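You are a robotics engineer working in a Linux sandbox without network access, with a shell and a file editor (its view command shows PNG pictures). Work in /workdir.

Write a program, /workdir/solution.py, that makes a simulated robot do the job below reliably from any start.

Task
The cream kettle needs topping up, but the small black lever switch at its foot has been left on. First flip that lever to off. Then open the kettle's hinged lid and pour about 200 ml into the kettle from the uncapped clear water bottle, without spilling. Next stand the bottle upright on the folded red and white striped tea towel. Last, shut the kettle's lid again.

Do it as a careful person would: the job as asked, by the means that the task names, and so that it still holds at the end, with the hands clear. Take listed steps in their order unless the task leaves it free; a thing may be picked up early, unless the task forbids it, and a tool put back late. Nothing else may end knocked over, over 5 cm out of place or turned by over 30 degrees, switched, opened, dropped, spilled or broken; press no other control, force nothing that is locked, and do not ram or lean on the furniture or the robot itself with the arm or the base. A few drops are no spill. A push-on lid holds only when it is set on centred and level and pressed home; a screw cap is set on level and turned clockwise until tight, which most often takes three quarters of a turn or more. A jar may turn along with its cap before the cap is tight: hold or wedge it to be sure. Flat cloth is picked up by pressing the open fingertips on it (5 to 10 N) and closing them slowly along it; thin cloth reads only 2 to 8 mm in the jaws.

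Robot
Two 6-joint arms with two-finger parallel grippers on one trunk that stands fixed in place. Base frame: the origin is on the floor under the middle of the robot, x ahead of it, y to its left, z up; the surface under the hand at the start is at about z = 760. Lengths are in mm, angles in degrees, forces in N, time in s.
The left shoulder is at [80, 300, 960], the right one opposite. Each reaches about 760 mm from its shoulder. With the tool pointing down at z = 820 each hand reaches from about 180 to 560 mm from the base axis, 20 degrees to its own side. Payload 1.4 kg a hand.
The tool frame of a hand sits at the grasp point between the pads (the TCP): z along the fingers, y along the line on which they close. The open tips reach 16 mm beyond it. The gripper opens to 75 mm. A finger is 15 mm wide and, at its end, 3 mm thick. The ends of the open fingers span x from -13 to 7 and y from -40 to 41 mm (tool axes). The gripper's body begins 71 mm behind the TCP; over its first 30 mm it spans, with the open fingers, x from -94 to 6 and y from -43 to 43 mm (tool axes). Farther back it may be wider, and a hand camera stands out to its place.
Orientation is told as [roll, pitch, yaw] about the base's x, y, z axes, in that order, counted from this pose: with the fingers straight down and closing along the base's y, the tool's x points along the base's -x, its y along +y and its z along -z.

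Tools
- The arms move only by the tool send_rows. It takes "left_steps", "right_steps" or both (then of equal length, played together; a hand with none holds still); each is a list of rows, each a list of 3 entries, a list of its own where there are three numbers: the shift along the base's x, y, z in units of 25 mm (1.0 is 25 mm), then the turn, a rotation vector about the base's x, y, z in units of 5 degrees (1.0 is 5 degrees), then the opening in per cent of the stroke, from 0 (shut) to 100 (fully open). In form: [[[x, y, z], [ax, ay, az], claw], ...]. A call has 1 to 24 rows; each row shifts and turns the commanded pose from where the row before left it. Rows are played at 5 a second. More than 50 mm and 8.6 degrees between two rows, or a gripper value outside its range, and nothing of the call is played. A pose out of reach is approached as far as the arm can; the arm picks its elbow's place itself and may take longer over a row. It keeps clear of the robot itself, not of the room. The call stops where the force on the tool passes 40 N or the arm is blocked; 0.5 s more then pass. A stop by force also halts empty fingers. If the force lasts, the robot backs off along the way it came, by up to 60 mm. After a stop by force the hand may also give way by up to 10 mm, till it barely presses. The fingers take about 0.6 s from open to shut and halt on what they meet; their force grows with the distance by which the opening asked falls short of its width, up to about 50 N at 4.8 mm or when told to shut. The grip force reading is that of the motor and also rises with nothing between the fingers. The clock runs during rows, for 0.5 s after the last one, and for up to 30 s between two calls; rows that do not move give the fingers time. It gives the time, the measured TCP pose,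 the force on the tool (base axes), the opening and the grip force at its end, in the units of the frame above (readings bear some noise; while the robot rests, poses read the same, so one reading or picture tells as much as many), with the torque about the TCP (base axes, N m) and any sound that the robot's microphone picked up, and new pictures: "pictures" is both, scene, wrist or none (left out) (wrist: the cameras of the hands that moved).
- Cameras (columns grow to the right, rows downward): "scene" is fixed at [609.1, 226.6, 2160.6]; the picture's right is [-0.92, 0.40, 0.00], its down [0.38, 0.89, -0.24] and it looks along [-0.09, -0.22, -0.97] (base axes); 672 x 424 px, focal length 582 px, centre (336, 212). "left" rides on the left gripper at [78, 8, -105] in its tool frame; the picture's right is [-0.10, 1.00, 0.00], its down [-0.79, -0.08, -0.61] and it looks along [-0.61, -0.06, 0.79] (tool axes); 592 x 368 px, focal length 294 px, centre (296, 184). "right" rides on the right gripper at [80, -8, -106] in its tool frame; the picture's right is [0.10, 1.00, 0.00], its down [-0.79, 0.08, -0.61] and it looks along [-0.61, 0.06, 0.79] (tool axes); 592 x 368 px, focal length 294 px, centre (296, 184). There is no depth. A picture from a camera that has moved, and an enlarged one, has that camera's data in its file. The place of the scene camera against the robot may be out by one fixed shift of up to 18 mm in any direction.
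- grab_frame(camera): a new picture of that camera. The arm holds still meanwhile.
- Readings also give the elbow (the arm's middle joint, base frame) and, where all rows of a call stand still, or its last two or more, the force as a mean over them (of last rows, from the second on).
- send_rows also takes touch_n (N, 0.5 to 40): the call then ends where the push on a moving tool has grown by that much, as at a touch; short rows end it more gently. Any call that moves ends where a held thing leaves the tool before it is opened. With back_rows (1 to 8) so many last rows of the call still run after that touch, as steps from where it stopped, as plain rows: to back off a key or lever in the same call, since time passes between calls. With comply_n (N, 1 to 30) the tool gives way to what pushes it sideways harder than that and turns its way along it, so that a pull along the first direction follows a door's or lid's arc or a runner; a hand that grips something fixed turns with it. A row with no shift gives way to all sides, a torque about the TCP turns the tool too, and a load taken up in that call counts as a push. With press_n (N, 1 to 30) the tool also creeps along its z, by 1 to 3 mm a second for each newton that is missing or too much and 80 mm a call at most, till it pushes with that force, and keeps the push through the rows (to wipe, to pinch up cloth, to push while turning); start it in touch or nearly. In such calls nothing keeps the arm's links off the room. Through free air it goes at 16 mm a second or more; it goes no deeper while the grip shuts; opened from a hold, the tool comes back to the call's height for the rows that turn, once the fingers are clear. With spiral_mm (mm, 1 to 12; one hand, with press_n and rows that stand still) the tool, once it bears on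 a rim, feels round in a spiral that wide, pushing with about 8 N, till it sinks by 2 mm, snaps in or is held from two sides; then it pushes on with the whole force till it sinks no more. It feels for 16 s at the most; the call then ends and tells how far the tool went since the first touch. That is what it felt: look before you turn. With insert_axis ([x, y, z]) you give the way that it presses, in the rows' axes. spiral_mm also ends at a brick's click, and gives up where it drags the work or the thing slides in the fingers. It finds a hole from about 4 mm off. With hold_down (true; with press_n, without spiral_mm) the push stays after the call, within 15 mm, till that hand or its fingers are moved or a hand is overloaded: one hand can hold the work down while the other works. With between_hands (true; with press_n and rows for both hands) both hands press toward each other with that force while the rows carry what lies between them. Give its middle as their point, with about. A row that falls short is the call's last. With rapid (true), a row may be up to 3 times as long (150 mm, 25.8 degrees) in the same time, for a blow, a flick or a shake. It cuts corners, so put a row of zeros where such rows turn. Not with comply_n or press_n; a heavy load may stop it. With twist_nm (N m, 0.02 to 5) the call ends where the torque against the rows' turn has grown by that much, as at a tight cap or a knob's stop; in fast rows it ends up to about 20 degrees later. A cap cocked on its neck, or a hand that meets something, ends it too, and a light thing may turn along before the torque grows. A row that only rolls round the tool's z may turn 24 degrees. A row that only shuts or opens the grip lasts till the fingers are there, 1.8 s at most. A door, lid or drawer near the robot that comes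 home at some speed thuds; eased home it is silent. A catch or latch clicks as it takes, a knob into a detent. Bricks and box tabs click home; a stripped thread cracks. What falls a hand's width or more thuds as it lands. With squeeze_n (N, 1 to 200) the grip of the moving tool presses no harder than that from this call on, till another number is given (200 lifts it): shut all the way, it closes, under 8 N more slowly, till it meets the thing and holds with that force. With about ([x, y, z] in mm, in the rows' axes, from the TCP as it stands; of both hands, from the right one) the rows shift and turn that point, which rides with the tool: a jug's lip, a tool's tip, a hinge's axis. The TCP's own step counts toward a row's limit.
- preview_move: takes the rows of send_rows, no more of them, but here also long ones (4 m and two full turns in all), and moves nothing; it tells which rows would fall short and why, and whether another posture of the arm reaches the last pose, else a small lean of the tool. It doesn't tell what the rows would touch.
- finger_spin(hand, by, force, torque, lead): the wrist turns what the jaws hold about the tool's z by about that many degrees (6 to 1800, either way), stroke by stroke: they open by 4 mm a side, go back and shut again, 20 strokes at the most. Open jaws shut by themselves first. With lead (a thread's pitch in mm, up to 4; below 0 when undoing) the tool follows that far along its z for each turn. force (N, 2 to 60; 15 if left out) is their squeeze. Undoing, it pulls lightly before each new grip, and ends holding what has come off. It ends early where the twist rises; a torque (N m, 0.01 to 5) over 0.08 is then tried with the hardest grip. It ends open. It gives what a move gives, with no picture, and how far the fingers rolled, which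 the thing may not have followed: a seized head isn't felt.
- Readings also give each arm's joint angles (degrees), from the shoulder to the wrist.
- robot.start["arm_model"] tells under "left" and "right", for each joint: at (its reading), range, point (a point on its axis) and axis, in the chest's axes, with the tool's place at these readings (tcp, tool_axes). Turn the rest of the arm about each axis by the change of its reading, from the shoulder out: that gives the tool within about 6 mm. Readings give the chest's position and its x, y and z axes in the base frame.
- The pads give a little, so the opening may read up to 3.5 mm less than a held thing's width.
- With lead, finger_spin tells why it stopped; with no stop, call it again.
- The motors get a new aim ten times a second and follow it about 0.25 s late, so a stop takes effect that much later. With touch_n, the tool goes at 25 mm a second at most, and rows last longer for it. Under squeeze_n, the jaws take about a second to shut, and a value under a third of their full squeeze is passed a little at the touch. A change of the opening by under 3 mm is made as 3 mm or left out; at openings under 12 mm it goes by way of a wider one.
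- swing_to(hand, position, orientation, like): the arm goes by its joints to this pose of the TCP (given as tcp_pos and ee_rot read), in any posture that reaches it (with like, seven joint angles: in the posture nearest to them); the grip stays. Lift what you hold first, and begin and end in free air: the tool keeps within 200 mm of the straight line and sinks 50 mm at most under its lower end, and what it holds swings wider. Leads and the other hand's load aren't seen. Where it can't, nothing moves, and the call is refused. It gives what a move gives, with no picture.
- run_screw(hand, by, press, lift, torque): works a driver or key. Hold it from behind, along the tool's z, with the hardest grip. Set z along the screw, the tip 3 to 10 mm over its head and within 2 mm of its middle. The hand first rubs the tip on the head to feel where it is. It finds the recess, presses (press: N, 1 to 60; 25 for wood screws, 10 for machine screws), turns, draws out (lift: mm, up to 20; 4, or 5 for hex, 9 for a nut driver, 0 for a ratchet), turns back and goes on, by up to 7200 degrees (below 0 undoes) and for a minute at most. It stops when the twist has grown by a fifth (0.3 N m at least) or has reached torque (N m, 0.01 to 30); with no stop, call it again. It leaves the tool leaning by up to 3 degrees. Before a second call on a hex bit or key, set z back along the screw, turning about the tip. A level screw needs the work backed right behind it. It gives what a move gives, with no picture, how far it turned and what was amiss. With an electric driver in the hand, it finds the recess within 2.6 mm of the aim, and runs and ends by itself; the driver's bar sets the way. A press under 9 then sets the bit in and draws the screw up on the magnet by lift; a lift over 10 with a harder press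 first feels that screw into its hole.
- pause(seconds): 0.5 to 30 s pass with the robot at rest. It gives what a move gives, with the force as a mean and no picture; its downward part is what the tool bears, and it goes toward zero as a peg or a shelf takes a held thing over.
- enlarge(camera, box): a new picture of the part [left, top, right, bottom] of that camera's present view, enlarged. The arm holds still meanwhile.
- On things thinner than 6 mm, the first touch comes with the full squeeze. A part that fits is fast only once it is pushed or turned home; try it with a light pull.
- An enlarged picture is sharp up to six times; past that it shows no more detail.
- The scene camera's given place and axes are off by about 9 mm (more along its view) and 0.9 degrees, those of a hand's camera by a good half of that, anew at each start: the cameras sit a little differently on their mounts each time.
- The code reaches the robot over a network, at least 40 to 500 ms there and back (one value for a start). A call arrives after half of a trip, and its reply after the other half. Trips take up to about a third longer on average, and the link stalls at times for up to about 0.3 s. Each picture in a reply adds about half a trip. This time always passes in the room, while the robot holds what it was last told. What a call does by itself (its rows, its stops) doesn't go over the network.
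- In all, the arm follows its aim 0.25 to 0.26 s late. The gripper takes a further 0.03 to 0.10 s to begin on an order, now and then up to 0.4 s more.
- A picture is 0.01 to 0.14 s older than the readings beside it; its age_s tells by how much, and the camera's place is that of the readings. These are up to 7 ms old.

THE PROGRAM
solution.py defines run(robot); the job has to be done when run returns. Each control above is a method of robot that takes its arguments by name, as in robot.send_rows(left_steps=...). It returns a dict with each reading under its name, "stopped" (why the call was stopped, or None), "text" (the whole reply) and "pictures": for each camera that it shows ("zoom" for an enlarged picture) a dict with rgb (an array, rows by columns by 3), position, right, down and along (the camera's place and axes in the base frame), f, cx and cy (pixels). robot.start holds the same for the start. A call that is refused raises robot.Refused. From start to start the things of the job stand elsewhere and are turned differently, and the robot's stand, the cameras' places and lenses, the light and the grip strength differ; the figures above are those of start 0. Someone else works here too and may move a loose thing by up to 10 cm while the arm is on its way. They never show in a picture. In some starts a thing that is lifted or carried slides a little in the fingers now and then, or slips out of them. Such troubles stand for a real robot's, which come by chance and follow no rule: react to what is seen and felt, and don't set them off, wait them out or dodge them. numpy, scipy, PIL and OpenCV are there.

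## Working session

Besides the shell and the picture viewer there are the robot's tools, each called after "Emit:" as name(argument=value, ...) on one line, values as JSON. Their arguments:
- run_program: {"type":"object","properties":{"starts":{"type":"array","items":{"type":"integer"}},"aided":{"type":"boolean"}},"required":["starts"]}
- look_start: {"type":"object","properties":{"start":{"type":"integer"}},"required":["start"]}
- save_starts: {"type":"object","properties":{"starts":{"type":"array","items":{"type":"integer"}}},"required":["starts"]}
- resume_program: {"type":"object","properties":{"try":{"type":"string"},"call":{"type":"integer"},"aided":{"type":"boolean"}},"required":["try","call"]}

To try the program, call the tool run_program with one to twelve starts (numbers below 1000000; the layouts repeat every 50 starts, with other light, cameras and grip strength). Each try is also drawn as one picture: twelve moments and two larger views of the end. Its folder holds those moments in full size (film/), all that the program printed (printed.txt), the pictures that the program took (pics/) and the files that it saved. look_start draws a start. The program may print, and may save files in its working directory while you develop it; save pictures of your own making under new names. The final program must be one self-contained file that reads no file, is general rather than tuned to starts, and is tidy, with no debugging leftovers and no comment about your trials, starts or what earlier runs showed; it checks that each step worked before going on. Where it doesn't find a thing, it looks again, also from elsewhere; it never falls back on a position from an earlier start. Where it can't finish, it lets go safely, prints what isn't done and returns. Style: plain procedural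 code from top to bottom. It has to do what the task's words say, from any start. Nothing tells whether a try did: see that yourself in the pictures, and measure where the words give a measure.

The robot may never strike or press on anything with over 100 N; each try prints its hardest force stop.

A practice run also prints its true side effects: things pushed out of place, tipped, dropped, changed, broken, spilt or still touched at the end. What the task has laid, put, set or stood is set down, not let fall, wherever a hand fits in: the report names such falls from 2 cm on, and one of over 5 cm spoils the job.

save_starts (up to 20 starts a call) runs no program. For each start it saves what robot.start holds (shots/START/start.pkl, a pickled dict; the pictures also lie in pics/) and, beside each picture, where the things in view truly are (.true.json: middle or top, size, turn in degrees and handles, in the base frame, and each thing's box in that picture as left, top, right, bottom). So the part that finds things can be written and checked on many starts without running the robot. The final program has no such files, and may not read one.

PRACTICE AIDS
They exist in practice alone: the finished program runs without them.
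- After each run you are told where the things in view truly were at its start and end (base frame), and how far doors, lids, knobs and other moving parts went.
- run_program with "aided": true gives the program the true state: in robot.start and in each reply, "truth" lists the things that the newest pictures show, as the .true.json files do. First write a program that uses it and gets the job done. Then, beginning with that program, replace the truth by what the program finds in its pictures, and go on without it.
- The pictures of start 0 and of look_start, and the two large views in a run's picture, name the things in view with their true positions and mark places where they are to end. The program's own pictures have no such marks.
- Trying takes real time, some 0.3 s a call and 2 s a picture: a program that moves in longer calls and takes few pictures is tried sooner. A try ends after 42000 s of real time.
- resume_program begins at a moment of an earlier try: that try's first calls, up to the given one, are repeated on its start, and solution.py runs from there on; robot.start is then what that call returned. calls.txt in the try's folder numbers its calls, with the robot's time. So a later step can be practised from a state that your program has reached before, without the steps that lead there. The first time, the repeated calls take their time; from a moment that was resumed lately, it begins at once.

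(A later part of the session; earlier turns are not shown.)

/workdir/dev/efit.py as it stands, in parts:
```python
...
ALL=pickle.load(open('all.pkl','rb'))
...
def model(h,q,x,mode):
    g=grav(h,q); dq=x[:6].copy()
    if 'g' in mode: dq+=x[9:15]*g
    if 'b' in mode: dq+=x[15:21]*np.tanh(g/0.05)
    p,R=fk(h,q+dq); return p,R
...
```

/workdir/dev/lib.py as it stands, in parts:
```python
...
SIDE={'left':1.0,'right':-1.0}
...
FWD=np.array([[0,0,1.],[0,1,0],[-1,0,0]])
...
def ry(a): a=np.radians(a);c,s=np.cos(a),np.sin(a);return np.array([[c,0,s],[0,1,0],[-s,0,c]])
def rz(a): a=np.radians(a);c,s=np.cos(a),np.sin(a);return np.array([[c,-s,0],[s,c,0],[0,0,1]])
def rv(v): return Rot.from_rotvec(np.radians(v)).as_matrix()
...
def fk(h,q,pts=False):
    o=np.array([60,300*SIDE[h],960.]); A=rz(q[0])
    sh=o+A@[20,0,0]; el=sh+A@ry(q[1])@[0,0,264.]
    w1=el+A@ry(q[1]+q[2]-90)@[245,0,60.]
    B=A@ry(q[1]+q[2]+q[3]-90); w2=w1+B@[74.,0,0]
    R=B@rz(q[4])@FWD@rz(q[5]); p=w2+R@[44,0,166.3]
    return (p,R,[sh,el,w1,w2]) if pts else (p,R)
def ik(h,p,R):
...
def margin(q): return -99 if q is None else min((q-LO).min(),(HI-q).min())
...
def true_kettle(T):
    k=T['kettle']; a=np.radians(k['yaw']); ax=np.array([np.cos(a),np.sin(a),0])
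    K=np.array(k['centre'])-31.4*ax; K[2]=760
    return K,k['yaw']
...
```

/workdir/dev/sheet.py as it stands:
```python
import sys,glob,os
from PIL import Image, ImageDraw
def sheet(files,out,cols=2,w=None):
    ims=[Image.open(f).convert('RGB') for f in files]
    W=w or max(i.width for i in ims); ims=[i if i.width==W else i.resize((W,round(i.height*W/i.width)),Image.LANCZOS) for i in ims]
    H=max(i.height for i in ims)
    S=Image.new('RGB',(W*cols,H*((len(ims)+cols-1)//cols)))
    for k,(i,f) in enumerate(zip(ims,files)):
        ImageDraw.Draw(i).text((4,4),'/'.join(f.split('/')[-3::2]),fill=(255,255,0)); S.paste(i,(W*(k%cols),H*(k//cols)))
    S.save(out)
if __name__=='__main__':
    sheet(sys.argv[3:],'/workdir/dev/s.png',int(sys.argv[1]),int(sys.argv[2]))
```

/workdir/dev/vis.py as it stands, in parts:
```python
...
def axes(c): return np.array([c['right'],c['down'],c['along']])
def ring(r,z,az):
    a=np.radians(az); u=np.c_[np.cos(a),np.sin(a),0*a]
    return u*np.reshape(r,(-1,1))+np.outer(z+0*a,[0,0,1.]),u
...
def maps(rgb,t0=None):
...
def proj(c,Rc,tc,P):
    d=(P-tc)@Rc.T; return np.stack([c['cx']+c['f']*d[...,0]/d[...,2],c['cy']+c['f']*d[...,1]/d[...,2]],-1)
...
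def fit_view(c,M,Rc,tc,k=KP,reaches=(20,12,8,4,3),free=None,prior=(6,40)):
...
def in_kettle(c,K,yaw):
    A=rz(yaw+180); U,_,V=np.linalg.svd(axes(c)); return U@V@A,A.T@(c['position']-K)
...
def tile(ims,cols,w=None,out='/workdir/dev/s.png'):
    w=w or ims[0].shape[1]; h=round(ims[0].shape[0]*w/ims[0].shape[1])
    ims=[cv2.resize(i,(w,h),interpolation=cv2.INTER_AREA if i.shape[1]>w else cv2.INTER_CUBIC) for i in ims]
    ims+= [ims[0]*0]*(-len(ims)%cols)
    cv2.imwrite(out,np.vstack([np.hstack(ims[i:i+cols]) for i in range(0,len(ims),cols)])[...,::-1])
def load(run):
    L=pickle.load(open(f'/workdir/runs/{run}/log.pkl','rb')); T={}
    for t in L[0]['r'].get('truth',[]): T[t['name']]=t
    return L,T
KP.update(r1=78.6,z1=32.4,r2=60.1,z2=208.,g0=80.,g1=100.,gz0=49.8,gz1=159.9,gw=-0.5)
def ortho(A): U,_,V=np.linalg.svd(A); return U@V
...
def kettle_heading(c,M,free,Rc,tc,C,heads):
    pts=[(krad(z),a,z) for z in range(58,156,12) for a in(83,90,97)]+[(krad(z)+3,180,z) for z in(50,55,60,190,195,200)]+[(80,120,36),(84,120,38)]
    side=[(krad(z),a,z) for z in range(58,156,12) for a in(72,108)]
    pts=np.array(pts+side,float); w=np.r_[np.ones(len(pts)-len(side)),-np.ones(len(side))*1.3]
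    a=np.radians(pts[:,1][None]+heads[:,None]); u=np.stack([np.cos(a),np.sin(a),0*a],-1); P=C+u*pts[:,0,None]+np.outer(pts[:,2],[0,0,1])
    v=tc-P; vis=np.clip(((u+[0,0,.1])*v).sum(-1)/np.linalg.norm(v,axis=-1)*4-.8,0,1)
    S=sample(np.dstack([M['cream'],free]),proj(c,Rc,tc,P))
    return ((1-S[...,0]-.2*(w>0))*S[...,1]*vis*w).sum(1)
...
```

```bash
cd /workdir/dev; sed -i 's/g0=80.,g1=100./g0=69.,g1=89./; s/for a in(83,90,97)/for a in(72,79,86)/; s/for a in(72,108)/for a in(61,97)/' vis.py; python3 kfit.py | grep ' n ' ; cat > efit2.py <<'E'
from vis import *
exec(open('efit.py').read().split('for (s,h),rows')[0])
np.set_printoptions(precision=2)
for (s,h),rows in ALL.items():
    rows=[r for r in rows if r['n']>=60]
    for mode in ('g','gf','gfd','gfdo'):
        def res(x,rep=False):
            out=[]
            for r in rows:
                p,R=model(h,r['q'],x,mode); Rc=rv(x[6:9])@r['A']@R.T; tc=p+R@(r['o']+x[24:27]*('o' in mode)); f=r['info']; ok=f['ok']&(abs(f['e'])<1)
                B=r['B']@rz(x[21]); uv=(proj(r['c'],Rc@B,B.T@(tc-r['K']),f['E'][ok,:3])-[296,184])/294
                uv=uv*(1+x[22]/100*('f' in mode)+x[23]/100*('d' in mode)*(uv**2).sum(1)[:,None])*294+[296,184]
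                out.append(((uv-f['hit'][ok])*f['n'][ok]).sum(1))
            if rep: return np.sqrt((np.concatenate(out)**2).mean())
            return np.r_[np.concatenate(out)/5,x[:6]/3,x[6:9]/.5,x[9:15]/[1,.2,.2,.6,.6,.6],x[15:21]/1,x[22:]/5]
        x=least_squares(res,np.zeros(27)).x
        if mode in('g','gfd','gfdo'): print(s,h[0],mode.ljust(4),'off',x[:6].round(1),'cam',x[6:9].round(1),'flex',x[10:15],'yaw,f,k',x[21:24].round(1),x[24:].round(1),'rms',res(x,True).round(2))
E
python3 efit2.py
cat > t.py <<'E'
from vis import *
L,T=load('006_start0'); K,yaw=true_kettle(T); t0=maps(L[0]['r']['pictures']['right']['rgb'])['t0']
def line(im,c,Rc,tc,P,col=(0,255,0)): cv2.polylines(im,[np.round((proj(c,Rc,tc,np.array(P,float))-.5)*16).astype(np.int32)],False,col,1,cv2.LINE_AA,4)
def extras(c,Rc,tc):
    im=(255*(c['rgb']/255.)**.6).astype(np.uint8); az=np.arange(0,361,10.)
    line(im,c,Rc,tc,ring(11,238,az)[0]+[13,0,0]); line(im,c,Rc,tc,[(13,0,225),(13,0,243)]); line(im,c,Rc,tc,[(-62,-20,215),(-62,20,215)])
    line(im,c,Rc,tc,ring(62,212,az)[0],(255,0,0))
    A=rz(120); Lv=lambda P:(np.array(P,float)@ry(14).T+[73,0,38])@A.T
    line(im,c,Rc,tc,Lv([(0,0,0),(44,0,3.5)])); line(im,c,Rc,tc,Lv([(25,-11,3.5),(54,-11,3.5),(54,11,3.5),(25,11,3.5),(25,-11,3.5)]),(255,255,0))
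    line(im,c,Rc,tc,[(-60,0,195),(-125,0,195),(-125,0,60),(-76,0,60)])
    return im
ims=[]
for i in (3,5,7):
    c=L[i]['r']['pictures']['right']; Rc,tc,f=fit_view(c,maps(c['rgb'],t0),*in_kettle(c,K,yaw),prior=(1,5)); print(tc-in_kettle(c,K,yaw)[1])
    ims.append(extras(L[i+1]['r']['pictures']['zoom'],Rc,tc))
for run in ['007_start20','007_start28']:
    L,T=load(run); K,yaw=true_kettle(T); c=[e for e in L if e['tag']=='zk'][0]['r']['pictures']['zoom']
    Rc,tc,f=fit_view(c,maps(c['rgb']),*in_kettle(c,K,yaw),reaches=(40,30,20,12,8,4,3),prior=(1,20)); ims.append(extras(c,Rc,tc))
tile(ims[:4],2,640)
E
python3 t.py
```

```text
  n [73, 101, 130, 115, 114, 98, 121, 127, 63, 105, 117, 121, 117]
  n [74, 58, 55, 90, 71, 104, 96, 102, 74, 79, 57, 103, 68]
  n [75, 134, 117, 124, 131, 119, 122, 112, 118, 100, 114, 132, 132, 129, 116]
  n [107, 48, 47, 76, 46, 97, 75, 68, 61, 62, 78, 75, 55, 90]
  n [21, 123, 92, 98, 141, 121, 135, 40, 60, 86, 96, 85, 56, 84, 115]
  n [76, 89, 73, 29, 43, 65, 80, 54, 55, 14, 29, 82, 80, 80, 73, 80]
  n [95, 108, 118, 130, 134, 104, 114, 93, 118, 126, 101, 113]
  n [94, 40, 67, 83, 34, 59, 98, 30, 41, 104, 79, 63, 70, 70, 103]
0 l g    off [ 1.1 -1.7  1.7 -0.  -1.6 -7. ] cam [ 0.2 -0.3  0.4] flex [ 0.11 -0.07  0.35  0.41  0.04] yaw,f,k [0.2 0.  0. ] [0. 0. 0.] rms 0.8
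0 l gfd  off [ 1.  -1.5  1.7 -0.1 -1.6 -7. ] cam [ 0.2 -0.3  0.4] flex [ 0.1  -0.08  0.31  0.23  0.07] yaw,f,k [ 0.2 -0.2 -0.1] [0. 0. 0.] rms 0.8
0 l gfdo off [ 1.  -1.3  1.5  0.  -1.5 -7.1] cam [0.1 0.1 0.4] flex [ 0.1  -0.07  0.31  0.06  0.03] yaw,f,k [ 0.1 -0.5  0.1] [-2.   3.5 -0.2] rms 0.77
0 r g    off [ 1.  -1.2  1.  -1.5 -2.3 -0.2] cam [-0.1 -0.1 -0.1] flex [ 0.15 -0.02  0.21  0.21  0.06] yaw,f,k [-0.8  0.   0. ] [0. 0. 0.] rms 0.77
0 r gfd  off [ 1.1 -1.2  1.  -1.5 -2.3 -0.2] cam [-0.1 -0.1 -0.1] flex [ 0.16 -0.01  0.2   0.22  0.05] yaw,f,k [-0.9  0.4 -1.2] [0. 0. 0.] rms 0.76
0 r gfdo off [ 1.1 -1.2  1.2 -1.8 -2.3 -0.2] cam [-0.4 -0.1 -0.1] flex [ 0.16 -0.01  0.22  0.06  0.06] yaw,f,k [-0.8  0.5 -0.8] [-1.8 -0.  -2.6] rms 0.72
9 l g    off [ 0.1 -1.6  2.3 -1.6 -0.7  3.1] cam [0.2 0.  0.1] flex [ 0.09 -0.04  0.23 -0.2   0.15] yaw,f,k [-0.4  0.   0. ] [0. 0. 0.] rms 0.66
9 l gfd  off [ 0.1 -1.8  2.2 -1.5 -0.7  3.1] cam [0.2 0.1 0.1] flex [ 0.1  -0.02  0.26 -0.11  0.16] yaw,f,k [-0.4  0.3 -0.2] [0. 0. 0.] rms 0.66
9 l gfdo off [ 0.1 -1.7  2.1 -1.5 -0.7  3. ] cam [0.2 0.2 0.1] flex [ 0.09 -0.01  0.24 -0.12  0.14] yaw,f,k [-0.4  0.3 -0.2] [ 0.3  1.1 -0.2] rms 0.66
9 r g    off [-1.3 -0.5  2.2  1.1  2.1  2.4] cam [-0.3  0.2 -0.1] flex [ 0.04 -0.17  0.56 -1.23  0.12] yaw,f,k [-1.8  0.   0. ] [0. 0. 0.] rms 1.16
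9 r gfd  off [-1.2 -0.8  1.   1.6  2.   2.7] cam [-0.6  0.1 -0. ] flex [ 0.09 -0.06  0.73 -0.72  0.05] yaw,f,k [-1.8  0.1  3.8] [0. 0. 0.] rms 1.04
9 r gfdo off [-1.2 -0.9  1.   1.6  2.   2.7] cam [-0.6  0.1 -0. ] flex [ 0.09 -0.05  0.74 -0.73  0.05] yaw,f,k [-1.8 -0.4  4.1] [-1.8 -0.   1.4] rms 1.02
13 l g    off [  4.8 -17.   37.2  -7.5  -1.7  -1.1] cam [ 0.   0.7 -1.9] flex [-0.4  -2.18 -1.12  0.1   1.49] yaw,f,k [-14.2   0.    0. ] [0. 0. 0.] rms 14.76
13 l gfd  off [  4.9 -15.1  38.3  -8.2  -1.7  -1.3] cam [ 0.9  0.7 -1.9] flex [-0.48 -2.25 -2.39 -2.32  0.94] yaw,f,k [-12.5  -2.1  -3.9] [0. 0. 0.] rms 14.68
13 l gfdo off [  4.9 -16.8  38.2  -7.7  -1.6  -1.5] cam [ 2.5 -2.  -2.2] flex [-0.45 -2.11 -2.43 -1.69  1.07] yaw,f,k [-10.2   1.7  -1.6] [ 33.3 -24.8  -7.2] rms 14.5
13 r g    off [ 0.1  0.3  2.6 -0.7 -0.9 -0.6] cam [ 0.5 -0.1  0.1] flex [-0.11 -0.12  0.67 -1.44  0.01] yaw,f,k [-1.7  0.   0. ] [0. 0. 0.] rms 1.33
13 r gfd  off [ 0.2  0.2  0.9 -0.  -1.1 -0.3] cam [ 0.1 -0.2  0.2] flex [-0.03 -0.01  1.03 -0.64 -0.2 ] yaw,f,k [-2.   1.   2.2] [0. 0. 0.] rms 1.25
13 r gfdo off [ 0.2  0.2  0.6  0.3 -1.  -0.5] cam [0.6 0.  0.1] flex [-0.04  0.01  1.02 -0.34 -0.17] yaw,f,k [-2.   0.8  1.8] [3.4 1.3 3. ] rms 1.17
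19 l g    off [-0.2 -2.1  2.5 -0.2  1.9  1.3] cam [0.2 0.1 0.3] flex [ 0.06 -0.1   0.29 -0.67 -0.17] yaw,f,k [-0.1  0.   0. ] [0. 0. 0.] rms 0.98
19 l gfd  off [-0.2 -2.   2.7 -0.2  1.9  1.3] cam [0.2 0.1 0.3] flex [ 0.06 -0.13  0.25 -0.79 -0.15] yaw,f,k [-0.1 -0.5  1.2] [0. 0. 0.] rms 0.96
19 l gfdo off [-0.2 -2.   2.6 -0.2  1.9  1.2] cam [0.4 0.4 0.3] flex [ 0.06 -0.11  0.22 -0.7  -0.13] yaw,f,k [-0.2 -1.5  0.6] [-2.2  1.9  4.6] rms 0.92
19 r g    off [ 1.  -3.5  3.9 -4.7 -0.2 -2.6] cam [ 0.5  0.2 -0.3] flex [ 0.25 -0.15  0.37  1.06  0.02] yaw,f,k [0. 0. 0.] [0. 0. 0.] rms 1.09
19 r gfd  off [ 0.8 -2.9  4.7 -5.3  0.1 -2.6] cam [ 0.7  0.2 -0.1] flex [ 0.16 -0.21  0.26  0.82  0.08] yaw,f,k [ 0.1 -1.4  0.3] [0. 0. 0.] rms 1.03
19 r gfdo off [ 0.7 -2.8  4.9 -5.4  0.3 -2.4] cam [0.1 0.  0.1] flex [ 0.13 -0.24  0.27  0.82 -0.05] yaw,f,k [-0.  -0.   0.7] [-0.2 -1.2 -7.6] rms 0.88
[-5.6  2.3  7.6]
[0.1 7.2 8.2]
[-1.3  3.1  3.8]
```

View /workdir/dev/s.png

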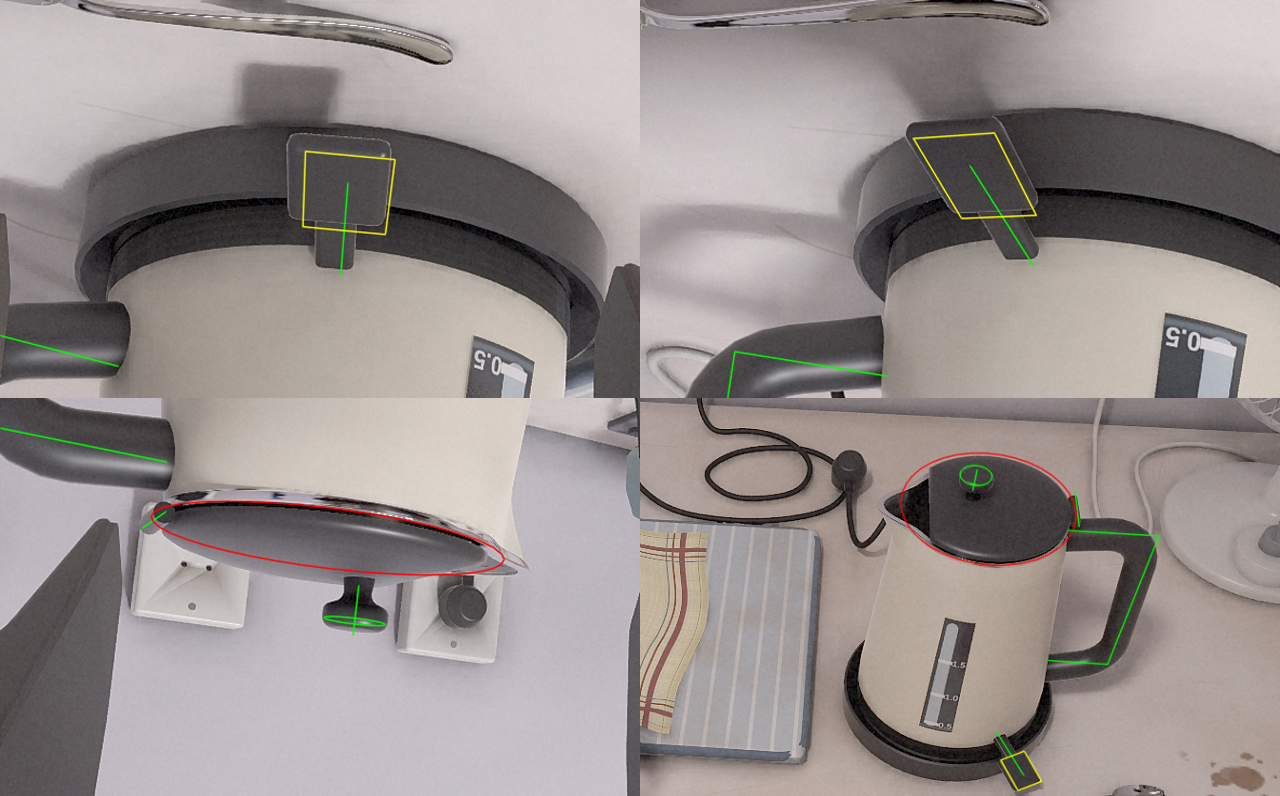

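```bash
cd /workdir
cd dev; sed -i 's/g0=69.,g1=89./g0=67.9,g1=87.9/' vis.py; cat > feas.py <<'E'
from lib import *
import json,itertools
def layouts():
    out=[]
    for s in range(50):
        T={}
        for c in ['left','right','scene']:
            for t in json.load(open(f'../shots/{s}/pics/000_{c}.true.json'))['things']: T[t['name']]=t
        K,yaw=true_kettle(T); out.append((s,K,yaw+180,np.r_[T['water bottle']['centre'][:2],760.],np.r_[T['folded tea towel']['centre'][:2],777.],T))
    return out
def hand_pts(gap):
    P=[(x,s*(gap/2+y),z) for s in(-1,1) for x,y,z in[(6,3,16),(-7,3,16),(6,14,-25),(-40,14,-25),(6,30,-62),(-25,30,-62),(-50,30,-62),(-72,30,-62),(-94,30,-62)]]
    P+=[(x,y,z) for x in(6,-44,-94) for y in(-43,0,43) for z in(-62,-100)]
    P+=[(79+x,y,-106+z) for x in(-18,18) for y in(-26,26) for z in(-18,18)]+[(40,0,-108)]
    P+=[(-44+x,y,z) for x,y in((35,0),(-35,0),(0,35),(0,-35)) for z in(-130,-170)]
    return np.array(P,float)
BP=np.array([(r*np.cos(a),r*np.sin(a),z) for r,z in[(31,3),(32,40),(32,90),(32,135),(24,158),(18,175),(16,195),(13,213)] for a in np.radians(np.arange(0,360,30))])
def kettle_dist(P,K,head,lid):
    L=(P-K)@rz(head); r=np.hypot(L[:,0],L[:,1]); z=L[:,2]
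    def box(*d):
        d=np.array(d); return np.linalg.norm(np.maximum(d,0),axis=0)+np.minimum(d.max(0),0)
    D=[box(r-(82-0.1*z),z-213),box(r-90,z-24),box(np.hypot(L[:,0]-55,L[:,1])-25,abs(z-200)-13),box(abs(L[:,0]+100)-42,abs(L[:,1])-13,abs(z-125)-85)]
    Q=(L-[-62,0,215])@ry(-lid); D.append(box(np.hypot(Q[:,0]-62,Q[:,1])-62,abs(Q[:,2]-3)-7))
    return np.min(D,0)
def grasp_R(al): return ry(al)@FWD
def pour_pose(K,beta,th,gam,al,hg,back,high):
    Rb=rz(beta)@ry(th)@rz(gam); lip=K+rz(beta)@[-back,0,213+high]
    foot=lip-rz(beta)@ry(th)@[12,0,213]
    return foot,Rb,foot+Rb@[0,0,hg],Rb@grasp_R(al)
if __name__=='__main__':
  LY=layouts(); Ks={(tuple(K.round(-1)),hd) for s,K,hd,B,T,_ in LY}
  for al,hg in[(0,125),(10,110),(20,100),(20,85),(30,80)]:
    print('al',al,'hg',hg)
    for h in SIDE:
        row=[]
        for K,hd in sorted(Ks):
            K=np.array(K); best=None
            for high in(20,30,40,55,70):
                for beta in hd+180+np.arange(-120,121,10):
                    for gam in range(-180,180,10):
                        m=99;c=99
                        for th in(86,60):
                            foot,Rb,p,R=pour_pose(K,beta,th,gam,al,hg,28,high+(86-th)*.4); q=ik(h,p,R); m=min(m,margin(q),99 if q is None else q[2]-35)
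                            if m<6: break
                            c=min(c,kettle_dist(np.vstack([p+hand_pts(64)@R.T,foot+BP@Rb.T]),K,hd,82).min())
                        if m>=6 and c>13 and(best is None or m>best[0]): best=(round(m),high,int((beta+180)%360-180),gam)
                if best: break
            row.append(f"{K[0]:.0f},{K[1]:.0f}:"+('-' if not best else '%d/h%d/b%d/g%d'%best))
        print(' ',h[0],' '.join(row))
E
time python3 feas.py
```

```text
al 0 hg 125
  l 470,450:44/h40/b-15/g50 600,-110:22/h40/b-120/g60 600,-60:31/h40/b10/g-60 600,-10:39/h40/b10/g-60 640,130:53/h40/b35/g-60 650,-110:31/h55/b-110/g80 650,-60:7/h40/b-120/g60 650,-10:19/h40/b-120/g60 700,-110:13/h70/b-100/g90 700,-60:19/h55/b-110/g80 710,60:20/h40/b45/g-60
  r 470,450:- 600,-110:42/h40/b-50/g50 600,-60:38/h40/b-50/g50 600,-10:35/h40/b-50/g50 640,130:26/h55/b-15/g80 650,-110:42/h40/b-50/g60 650,-60:39/h40/b-50/g60 650,-10:35/h40/b-50/g60 700,-110:33/h40/b-50/g60 700,-60:25/h40/b-50/g60 710,60:24/h70/b-35/g90
al 10 hg 110
  l 470,450:35/h40/b-15/g50 600,-110:33/h55/b-110/g70 600,-60:18/h40/b10/g-60 600,-10:26/h40/b10/g-60 640,130:49/h40/b45/g-60 650,-110:9/h55/b-80/g80 650,-60:30/h55/b-80/g80 650,-10:38/h55/b-100/g70 700,-110:- 700,-60:20/h70/b-100/g90 710,60:10/h40/b45/g-60
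  r 470,450:- 600,-110:43/h40/b-50/g50 600,-60:39/h40/b-50/g50 600,-10:35/h40/b-50/g60 640,130:22/h55/b-35/g80 650,-110:43/h40/b-50/g60 650,-60:40/h40/b-50/g60 650,-10:30/h40/b-50/g60 700,-110:26/h40/b-50/g60 700,-60:17/h40/b-50/g60 710,60:7/h55/b-35/g80
al 20 hg 100
  l 470,450:21/h40/b-15/g50 600,-110:33/h70/b-100/g90 600,-60:14/h55/b-140/g70 600,-10:21/h55/b-140/g70 640,130:31/h40/b-95/g50 650,-110:14/h70/b-100/g90 650,-60:31/h70/b-100/g90 650,-10:36/h70/b-100/g80 700,-110:- 700,-60:- 710,60:15/h55/b-95/g70
  r 470,450:- 600,-110:43/h40/b-50/g50 600,-60:37/h40/b-50/g50 600,-10:27/h40/b-50/g50 640,130:13/h70/b-35/g90 650,-110:24/h40/b-60/g50 650,-60:13/h40/b-50/g50 650,-10:34/h55/b-50/g70 700,-110:29/h55/b-60/g70 700,-60:20/h55/b-50/g70 710,60:-
al 20 hg 85
  l 470,450:28/h40/b-15/g60 600,-110:8/h55/b10/g-70 600,-60:26/h55/b-110/g60 600,-10:15/h40/b-120/g50 640,130:45/h40/b45/g-60 650,-110:12/h70/b-100/g80 650,-60:29/h70/b-100/g80 650,-10:13/h55/b-110/g60 700,-110:- 700,-60:- 710,60:18/h55/b55/g-70
  r 470,450:- 600,-110:45/h40/b-50/g50 600,-60:48/h40/b-40/g60 600,-10:44/h40/b-40/g60 640,130:10/h70/b-35/g80 650,-110:41/h40/b-50/g60 650,-60:35/h40/b-50/g60 650,-10:24/h40/b-40/g60 700,-110:19/h40/b-60/g60 700,-60:8/h40/b-50/g60 710,60:-
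al 30 hg 80
  l 470,450:20/h40/b-75/g40 600,-110:6/h70/b-110/g70 600,-60:7/h55/b-120/g60 600,-10:21/h55/b-120/g60 640,130:37/h55/b-95/g60 650,-110:- 650,-60:- 650,-10:15/h70/b-100/g70 700,-110:- 700,-60:- 710,60:8/h70/b55/g-80
  r 470,450:- 600,-110:24/h40/b-60/g40 600,-60:12/h40/b-60/g40 600,-10:33/h55/b-50/g60 640,130:- 650,-110:30/h55/b-60/g60 650,-60:21/h55/b-50/g60 650,-10:8/h55/b-50/g60 700,-110:24/h70/b-60/g80 700,-60:15/h70/b-50/g80 710,60:-
real	0m24.554s
user	0m24.676s
sys	0m0.028s
```

```bash
cd /workdir/dev; cat > t.py <<'E'
from vis import *
def ray(s,u,v):
    c=pickle.load(open(f'../shots/{s}/start.pkl','rb'))['pictures']['scene']; return c['position'],np.array([(u-c['cx'])/c['f'],(v-c['cy'])/c['f'],1])@axes(c)
def tri(*a):
    A=0;b=0
    for o,d in [ray(*x) for x in a]: d=d/np.linalg.norm(d); M=np.eye(3)-np.outer(d,d); A=A+M; b=b+M@o
    return np.linalg.solve(A,b)
print('front left top',tri((1,1146-672,378),(3,1053-672,713-424),(18,404,809-424)))
print('front right top',tri((1,1110-672,232),(2,477,501-424),(3,1058-672,448-424),(18,409,582-424),(6,428,1301-1272)))
print('back left top',tri((1,1268-672,383),(3,1162-672,717-424),(18,509,812-424)))
print('front left bottom',tri((1,1146-672,403),(3,1053-672,725-424),(18,404,830-424)))
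E
python3 t.py; cat > t2.py <<'E'
from feas import *
LY=layouts()
def arm_pts(h,q):
    p,R,(sh,el,w1,w2)=fk(h,q,True)
    return np.array([el,(el+w1)/2,w1,w2,(sh+el)/2])
def plate(P):
    d=np.array([P[:,0]-135,abs(P[:,1])-390,abs(P[:,2]-830)-35]); return np.linalg.norm(np.maximum(d,0),axis=0)+np.minimum(d.max(0),0)
for al,hg in[(0,125),(8,115)]:
  print(al,hg)
  for s,K,hd,B,T,_ in LY:
    out=[]
    for X in(B,T):
        ok=[]
        for yaw in range(-180,180,5):
            R=rz(yaw)@grasp_R(al); good=True
            for back,up in((0,0),(60,0),(0,130),(60,130)):
                p=X+[0,0,hg+up]-rz(yaw)@[back,0,0]; q=ik('left',p,R)
                if margin(q)<4 or q[2]<30: good=False;break
                P=p+hand_pts(75)@R.T
                if min(kettle_dist(P,K,hd,82).min(),plate(P).min())<15 or min(plate(arm_pts('left',q)).min(),kettle_dist(arm_pts('left',q),K,hd,82).min())<50: good=False;break
            if good: ok.append(yaw)
        sp=np.split(ok,np.nonzero(np.diff(ok)>5)[0]+1); out.append(' '.join(f'{a[0]}..{a[-1]}' for a in sp if len(a)))
    if s in(0,3,4,6,9,10,15,17,21,26,27,32,34,37,41,42,45,47) or '' in out: print(s,B[:2],'|',out[0],'|',T[:2],'|',out[1])
E
python3 t2.py
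```

```text
front left top [170.  417.2 852.3]
front right top [ 170.2 -440.   857.9]
back left top [-74.1 405.8 848.8]
front left bottom [166.5 431.9 800.6]
0 125
0 [534. 203.] | -65..-55 30..40 | [ 405. -193.] | -115..5
1 [401.  95.] |  | [ 386. -161.] | -115..5
2 [426. 171.] |  | [352. -23.] | -100..-95 0..0
3 [161. 554.] |  | [234. 209.] | 
4 [381. 254.] |  | [355. -71.] | -105..-90 -15..0
6 [379. 222.] |  | [353. -75.] | -105..-90 -15..0
7 [422. 118.] |  | [365. -66.] | -105..-90 -10..5
8 [453. 167.] |  | [418. -34.] | -95..-75 -10..10
9 [352. 111.] |  | [323. -99.] | -110..-95
10 [349.  73.] |  | [ 380. -121.] | -110..-75 -35..5
11 [429. 187.] |  | [404. -97.] | -105..-70 -30..5
13 [410. 216.] |  | [310. -40.] | -105..-105
14 [425.  92.] |  | [ 336. -122.] | -110..-85 -25..0
15 [417. 238.] |  | [ 274. -114.] | -115..-105
16 [395. 207.] |  | [379. -32.] | -100..-90 -5..5
17 [284. 148.] |  | [ 513. -127.] | -95..15
18 [362.  99.] |  | [ 337. -141.] | -115..-80 -35..0
19 [400. 181.] |  | [ 298. -163.] | -120..-85
21 [526. 251.] | -60..-55 40..45 | [413. -44.] | -100..-75 -10..10
22 [360. 181.] |  | [393.  -7.] | -95..-85 0..10
24 [355. 248.] |  | [379. -12.] | -95..-90 0..5
25 [450. 229.] |  | [ 336. -104.] | -110..-90 -20..0
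26 [354.  46.] |  | [ 371. -162.] | -115..0
27 [342. 215.] |  | [344. -23.] | -100..-100 0..0
28 [421. 159.] |  | [360. -92.] | -105..-85 -20..0
29 [409. 198.] |  | [377. -42.] | -100..-90 -5..5
31 [393. 130.] |  | [356. -95.] | -110..-85 -20..0
32 [329.  54.] |  | [ 448. -115.] | -105..10
33 [421. 238.] |  | [344. -10.] | 
34 [341. 224.] |  | [279. -79.] | -110..-105
37 [297.  89.] |  | [ 330. -128.] | -115..-85 -30..-25
38 [413. 151.] |  | [ 357. -108.] | -110..-85 -25..0
39 [387.  62.] |  | [ 336. -107.] | -110..-90 -20..0
40 [352. 175.] |  | [327. -82.] | -110..-95
41 [305.  48.] |  | [ 289. -130.] | -115..-95
42 [493. 240.] | -60..-60 45..45 | [397.  54.] | 15..15
43 [431. 211.] |  | [304. -61.] | -105..-105
44 [327.  53.] |  | [ 479. -142.] | -105..15
45 [354. -28.] | -100..-100 5..5 | [ 493. -165.] | -110..15
47 [415.  -6.] | -95..-85 5..10 | [ 327. -175.] | -120..-70 -55..-30
48 [457. 166.] |  | [ 396. -118.] | -110..-65 -35..5
49 [401. 110.] |  | [301. -85.] | -110..-100
8 115
0 [534. 203.] | -75..50 | [ 405. -193.] | -115..5
3 [161. 554.] |  | [234. 209.] | 
4 [381. 254.] | -55..-45 30..40 | [355. -71.] | -115..10
6 [379. 222.] | -65..-50 20..35 | [353. -75.] | -115..10
9 [352. 111.] | -85..-65 0..20 | [323. -99.] | -120..-40
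10 [349.  73.] | -95..-65 -10..15 | [ 380. -121.] | -115..10
15 [417. 238.] | -65..-40 20..45 | [ 274. -114.] | -125..-60
17 [284. 148.] |  | [ 513. -127.] | -95..15
21 [526. 251.] | -70..-15 5..55 | [413. -44.] | -105..20
26 [354.  46.] | -100..-70 -15..15 | [ 371. -162.] | -120..5
27 [342. 215.] | -60..-55 25..25 | [344. -23.] | -110..-20
32 [329.  54.] | -95..-70 | [ 448. -115.] | -110..15
34 [341. 224.] | -60..-55 25..25 | [279. -79.] | -120..-60
37 [297.  89.] | -90..-80 | [ 330. -128.] | -120..-35
41 [305.  48.] | -100..-80 | [ 289. -130.] | -125..-55
42 [493. 240.] | -70..-30 15..50 | [397.  54.] | -95..-45 -25..20
45 [354. -28.] | -110..-70 -30..10 | [ 493. -165.] | -105..10
47 [415.  -6.] | -100..-50 -30..20 | [ 327. -175.] | -125..-35
```

```bash
cd /workdir; ls; ls dev runs; cat dev/lib.py
```

```text
dev
pics
runs
shots
solution.py
start0
dev:
__pycache__
all.pkl
efit.py
efit2.py
feas.py
kfit.py
kin.py
kmodel.py
kv.pkl
lib.py
ov.py
ov0.png
ov1.png
ov2.png
ov3.png
ov4.png
s.png
sheet.py
t.py
t2.py
vis.py

runs:
002_start1
005_start0
006_start0
007_start10
007_start20
007_start28
008_start0
008_start13
008_start19
008_start9
import numpy as np, pickle, json
from scipy.spatial.transform import Rotation as Rot
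np.set_printoptions(precision=1,suppress=True,linewidth=200)
SIDE={'left':1.0,'right':-1.0}
DOWN=np.diag([-1.,1.,-1.])
FWD=np.array([[0,0,1.],[0,1,0],[-1,0,0]])
LO=np.array([-148,-88,2,-88,-88,-118.]); HI=np.array([148,118,175,88,88,118.])
def rx(a): a=np.radians(a);c,s=np.cos(a),np.sin(a);return np.array([[1,0,0],[0,c,-s],[0,s,c]])
def ry(a): a=np.radians(a);c,s=np.cos(a),np.sin(a);return np.array([[c,0,s],[0,1,0],[-s,0,c]])
def rz(a): a=np.radians(a);c,s=np.cos(a),np.sin(a);return np.array([[c,-s,0],[s,c,0],[0,0,1]])
def rv(v): return Rot.from_rotvec(np.radians(v)).as_matrix()
def vr(R): return np.degrees(Rot.from_matrix(R).as_rotvec())
def aim(yaw,pitch,roll=0): return rz(yaw)@ry(pitch)@FWD@rz(roll)
def fk(h,q,pts=False):
    o=np.array([60,300*SIDE[h],960.]); A=rz(q[0])
    sh=o+A@[20,0,0]; el=sh+A@ry(q[1])@[0,0,264.]
    w1=el+A@ry(q[1]+q[2]-90)@[245,0,60.]
    B=A@ry(q[1]+q[2]+q[3]-90); w2=w1+B@[74.,0,0]
    R=B@rz(q[4])@FWD@rz(q[5]); p=w2+R@[44,0,166.3]
    return (p,R,[sh,el,w1,w2]) if pts else (p,R)
def ik(h,p,R):
    w=p-R@[44,0,166.3]-[60,300*SIDE[h],960.]
    a1=np.degrees(np.arctan2(w[1],w[0])); L=rz(-a1)@R
    a5=np.degrees(np.arcsin(np.clip(L[1,2],-1,1))); ph=np.degrees(np.arctan2(-L[2,2],L[0,2]))
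    M=(ry(ph)@rz(a5)@FWD).T@L; a6=np.degrees(np.arctan2(M[1,0],M[0,0]))
    r=np.hypot(w[0],w[1])-20-74*np.cos(np.radians(ph)); z=w[2]+74*np.sin(np.radians(ph))
    l2=np.hypot(245,60); c=(r*r+z*z-264**2-l2**2)/(2*264*l2)
    if abs(c)>1: return None
    b=np.arccos(c); a2=np.degrees(np.arctan2(r,z)-np.arctan2(l2*np.sin(b),264+l2*np.cos(b)))
    a3=np.degrees(b+np.arctan2(60,245))
    return np.array([a1,a2,a3,ph+90-a2-a3,a5,a6])
def margin(q): return -99 if q is None else min((q-LO).min(),(HI-q).min())
def canon(h,j):
    s=SIDE[h]; return np.array([-s*j[0],j[1],j[3],j[4],s*(j[5]-90),-s*j[6]])
def pose(r,h): return np.array(r[h+'_tcp_pos']),Rot.from_euler('xyz',r[h+'_ee_rot'],degrees=True).as_matrix()@DOWN
class Bot:
    def __init__(s,robot):
        s.r=robot; s.last=robot.start; s.cmd={h:pose(robot.start,h) for h in SIDE}; s.claw={h:100 for h in SIDE}; s.log=[]; s.truth={}
        s.note(robot.start,'start')
    def note(s,r,tag):
        for t in r.get('truth',[]): s.truth[t['name']]=t
        if 'left_tcp_pos' in r: s.last=r
        s.log.append(dict(tag=tag,r=r,state={k:v for k,v in s.last.items() if k not in('pictures','truth')},cmd=dict(s.cmd)))
    def save(s): pickle.dump(s.log,open('log.pkl','wb'))
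    def rows(s,h,poses,claw=None,tag='',**kw):
        if claw is not None: s.claw[h]=claw
        p0,R0=s.cmd[h]; rows=[]
        for p,R in poses:
            rows.append([((p-p0)/25).tolist(),(vr(R@R0.T)/5).tolist(),s.claw[h]]); p0,R0=p,R
        for i in range(0,len(rows),24):
            r=s.r.send_rows(**{h+'_steps':rows[i:i+24]},**kw)
            s.cmd[h]=poses[min(i+24,len(rows))-1]
            s.note(r,tag)
            odd=[l for l in r['text'].split('\n') if not l.startswith(('left_','right_','t:','chest')) and 'joints allow' not in l]
            if odd or r['stopped']: print('   !',tag,r['stopped'],odd)
            if r['stopped']: s.cmd[h]=pose(r,h); break
        p,R=pose(r,h)
        print(f"{r['t']:6.1f} {h[0]} {tag:12s} p",p,'err',p-poses[-1][0],vr(R@poses[-1][1].T),'F',r[h+'_ft_force'],'T',r[h+'_wrist_torque'],'gap',r[h+'_finger_gap'],r[h+'_finger_force'])
        return r
    def line(s,h,p,R=None,step=30,turn=6,**kw):
        p0,R0=s.cmd[h]; R=R0 if R is None else R; p=np.array(p,float); v=vr(R@R0.T)
        n=int(max(1,np.ceil(np.linalg.norm(p-p0)/step),np.ceil(np.linalg.norm(v)/turn)))
        ps=[(p0+(p-p0)*t,rv(v*t)@R0) for t in np.arange(1,n+1)/n]
        m=min(margin(ik(h,*x)) for x in ps)
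        if m<1: print('  margin',m)
        return s.rows(h,ps,**kw)
    def joint(s,h,p,R,step=35,turn=7,**kw):
        q0=ik(h,*s.cmd[h]); q1=ik(h,np.array(p,float),R); assert margin(q1)>0,(q1,)
        for n in range(1,200):
            ps=[fk(h,q0+(q1-q0)*t) for t in np.arange(0,n+1)/n]
            if all(np.linalg.norm(a[0]-b[0])<step and np.linalg.norm(vr(a[1]@b[1].T))<turn for a,b in zip(ps,ps[1:])): break
        return s.rows(h,ps[1:],**kw)
    def pic(s,c,box=None,tag=''):
        r=s.r.grab_frame(camera=c) if box is None else s.r.enlarge(camera=c,box=[int(x) for x in box])
        s.note(r,tag or 'pic '+c); return list(r['pictures'].values())[0]
def project(c,P):
    d=np.array(P,float)-c['position']; z=d@c['along']
    return np.stack([c['cx']+c['f']*(d@c['right'])/z,c['cy']+c['f']*(d@c['down'])/z],-1)
def around(c,P,rad):
    u,v=project(c,P); k=c['f']*rad/((np.array(P,float)-c['position'])@c['along']); H,W=c['rgb'].shape[:2]
    k=min(k,H/2); kw=k*W/H
    u=np.clip(u,kw,W-kw); v=np.clip(v,k,H-k)
    return [u-kw,v-k,u+kw,v+k]
def true_kettle(T):
    k=T['kettle']; a=np.radians(k['yaw']); ax=np.array([np.cos(a),np.sin(a),0])
    K=np.array(k['centre'])-31.4*ax; K[2]=760
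    return K,k['yaw']
def cam_of(h,p,R):
    s=SIDE[h]
    return dict(position=p+R@[79,8*s,-105.5],right=R@[-0.105*s,0.9945,0],down=R@[-0.787,-0.083*s,-0.611],along=R@[-0.608,-0.064*s,0.7915],f=294.2,cx=296.,cy=184.)
HAND=np.array([[x,y,z] for x,y,z in [(7,40,16),(7,-40,16),(-13,40,16),(-13,-40,16),(7,70,-71),(7,-70,-71),(-94,45,-71),(-94,-45,-71),(100,25,-90),(100,-25,-90),(100,25,-125),(100,-25,-125),(-110,0,-166),(-10,0,-240)]],float)
def quiet():
    import sys; sys.stdout=open('out.txt','w',buffering=1)
```

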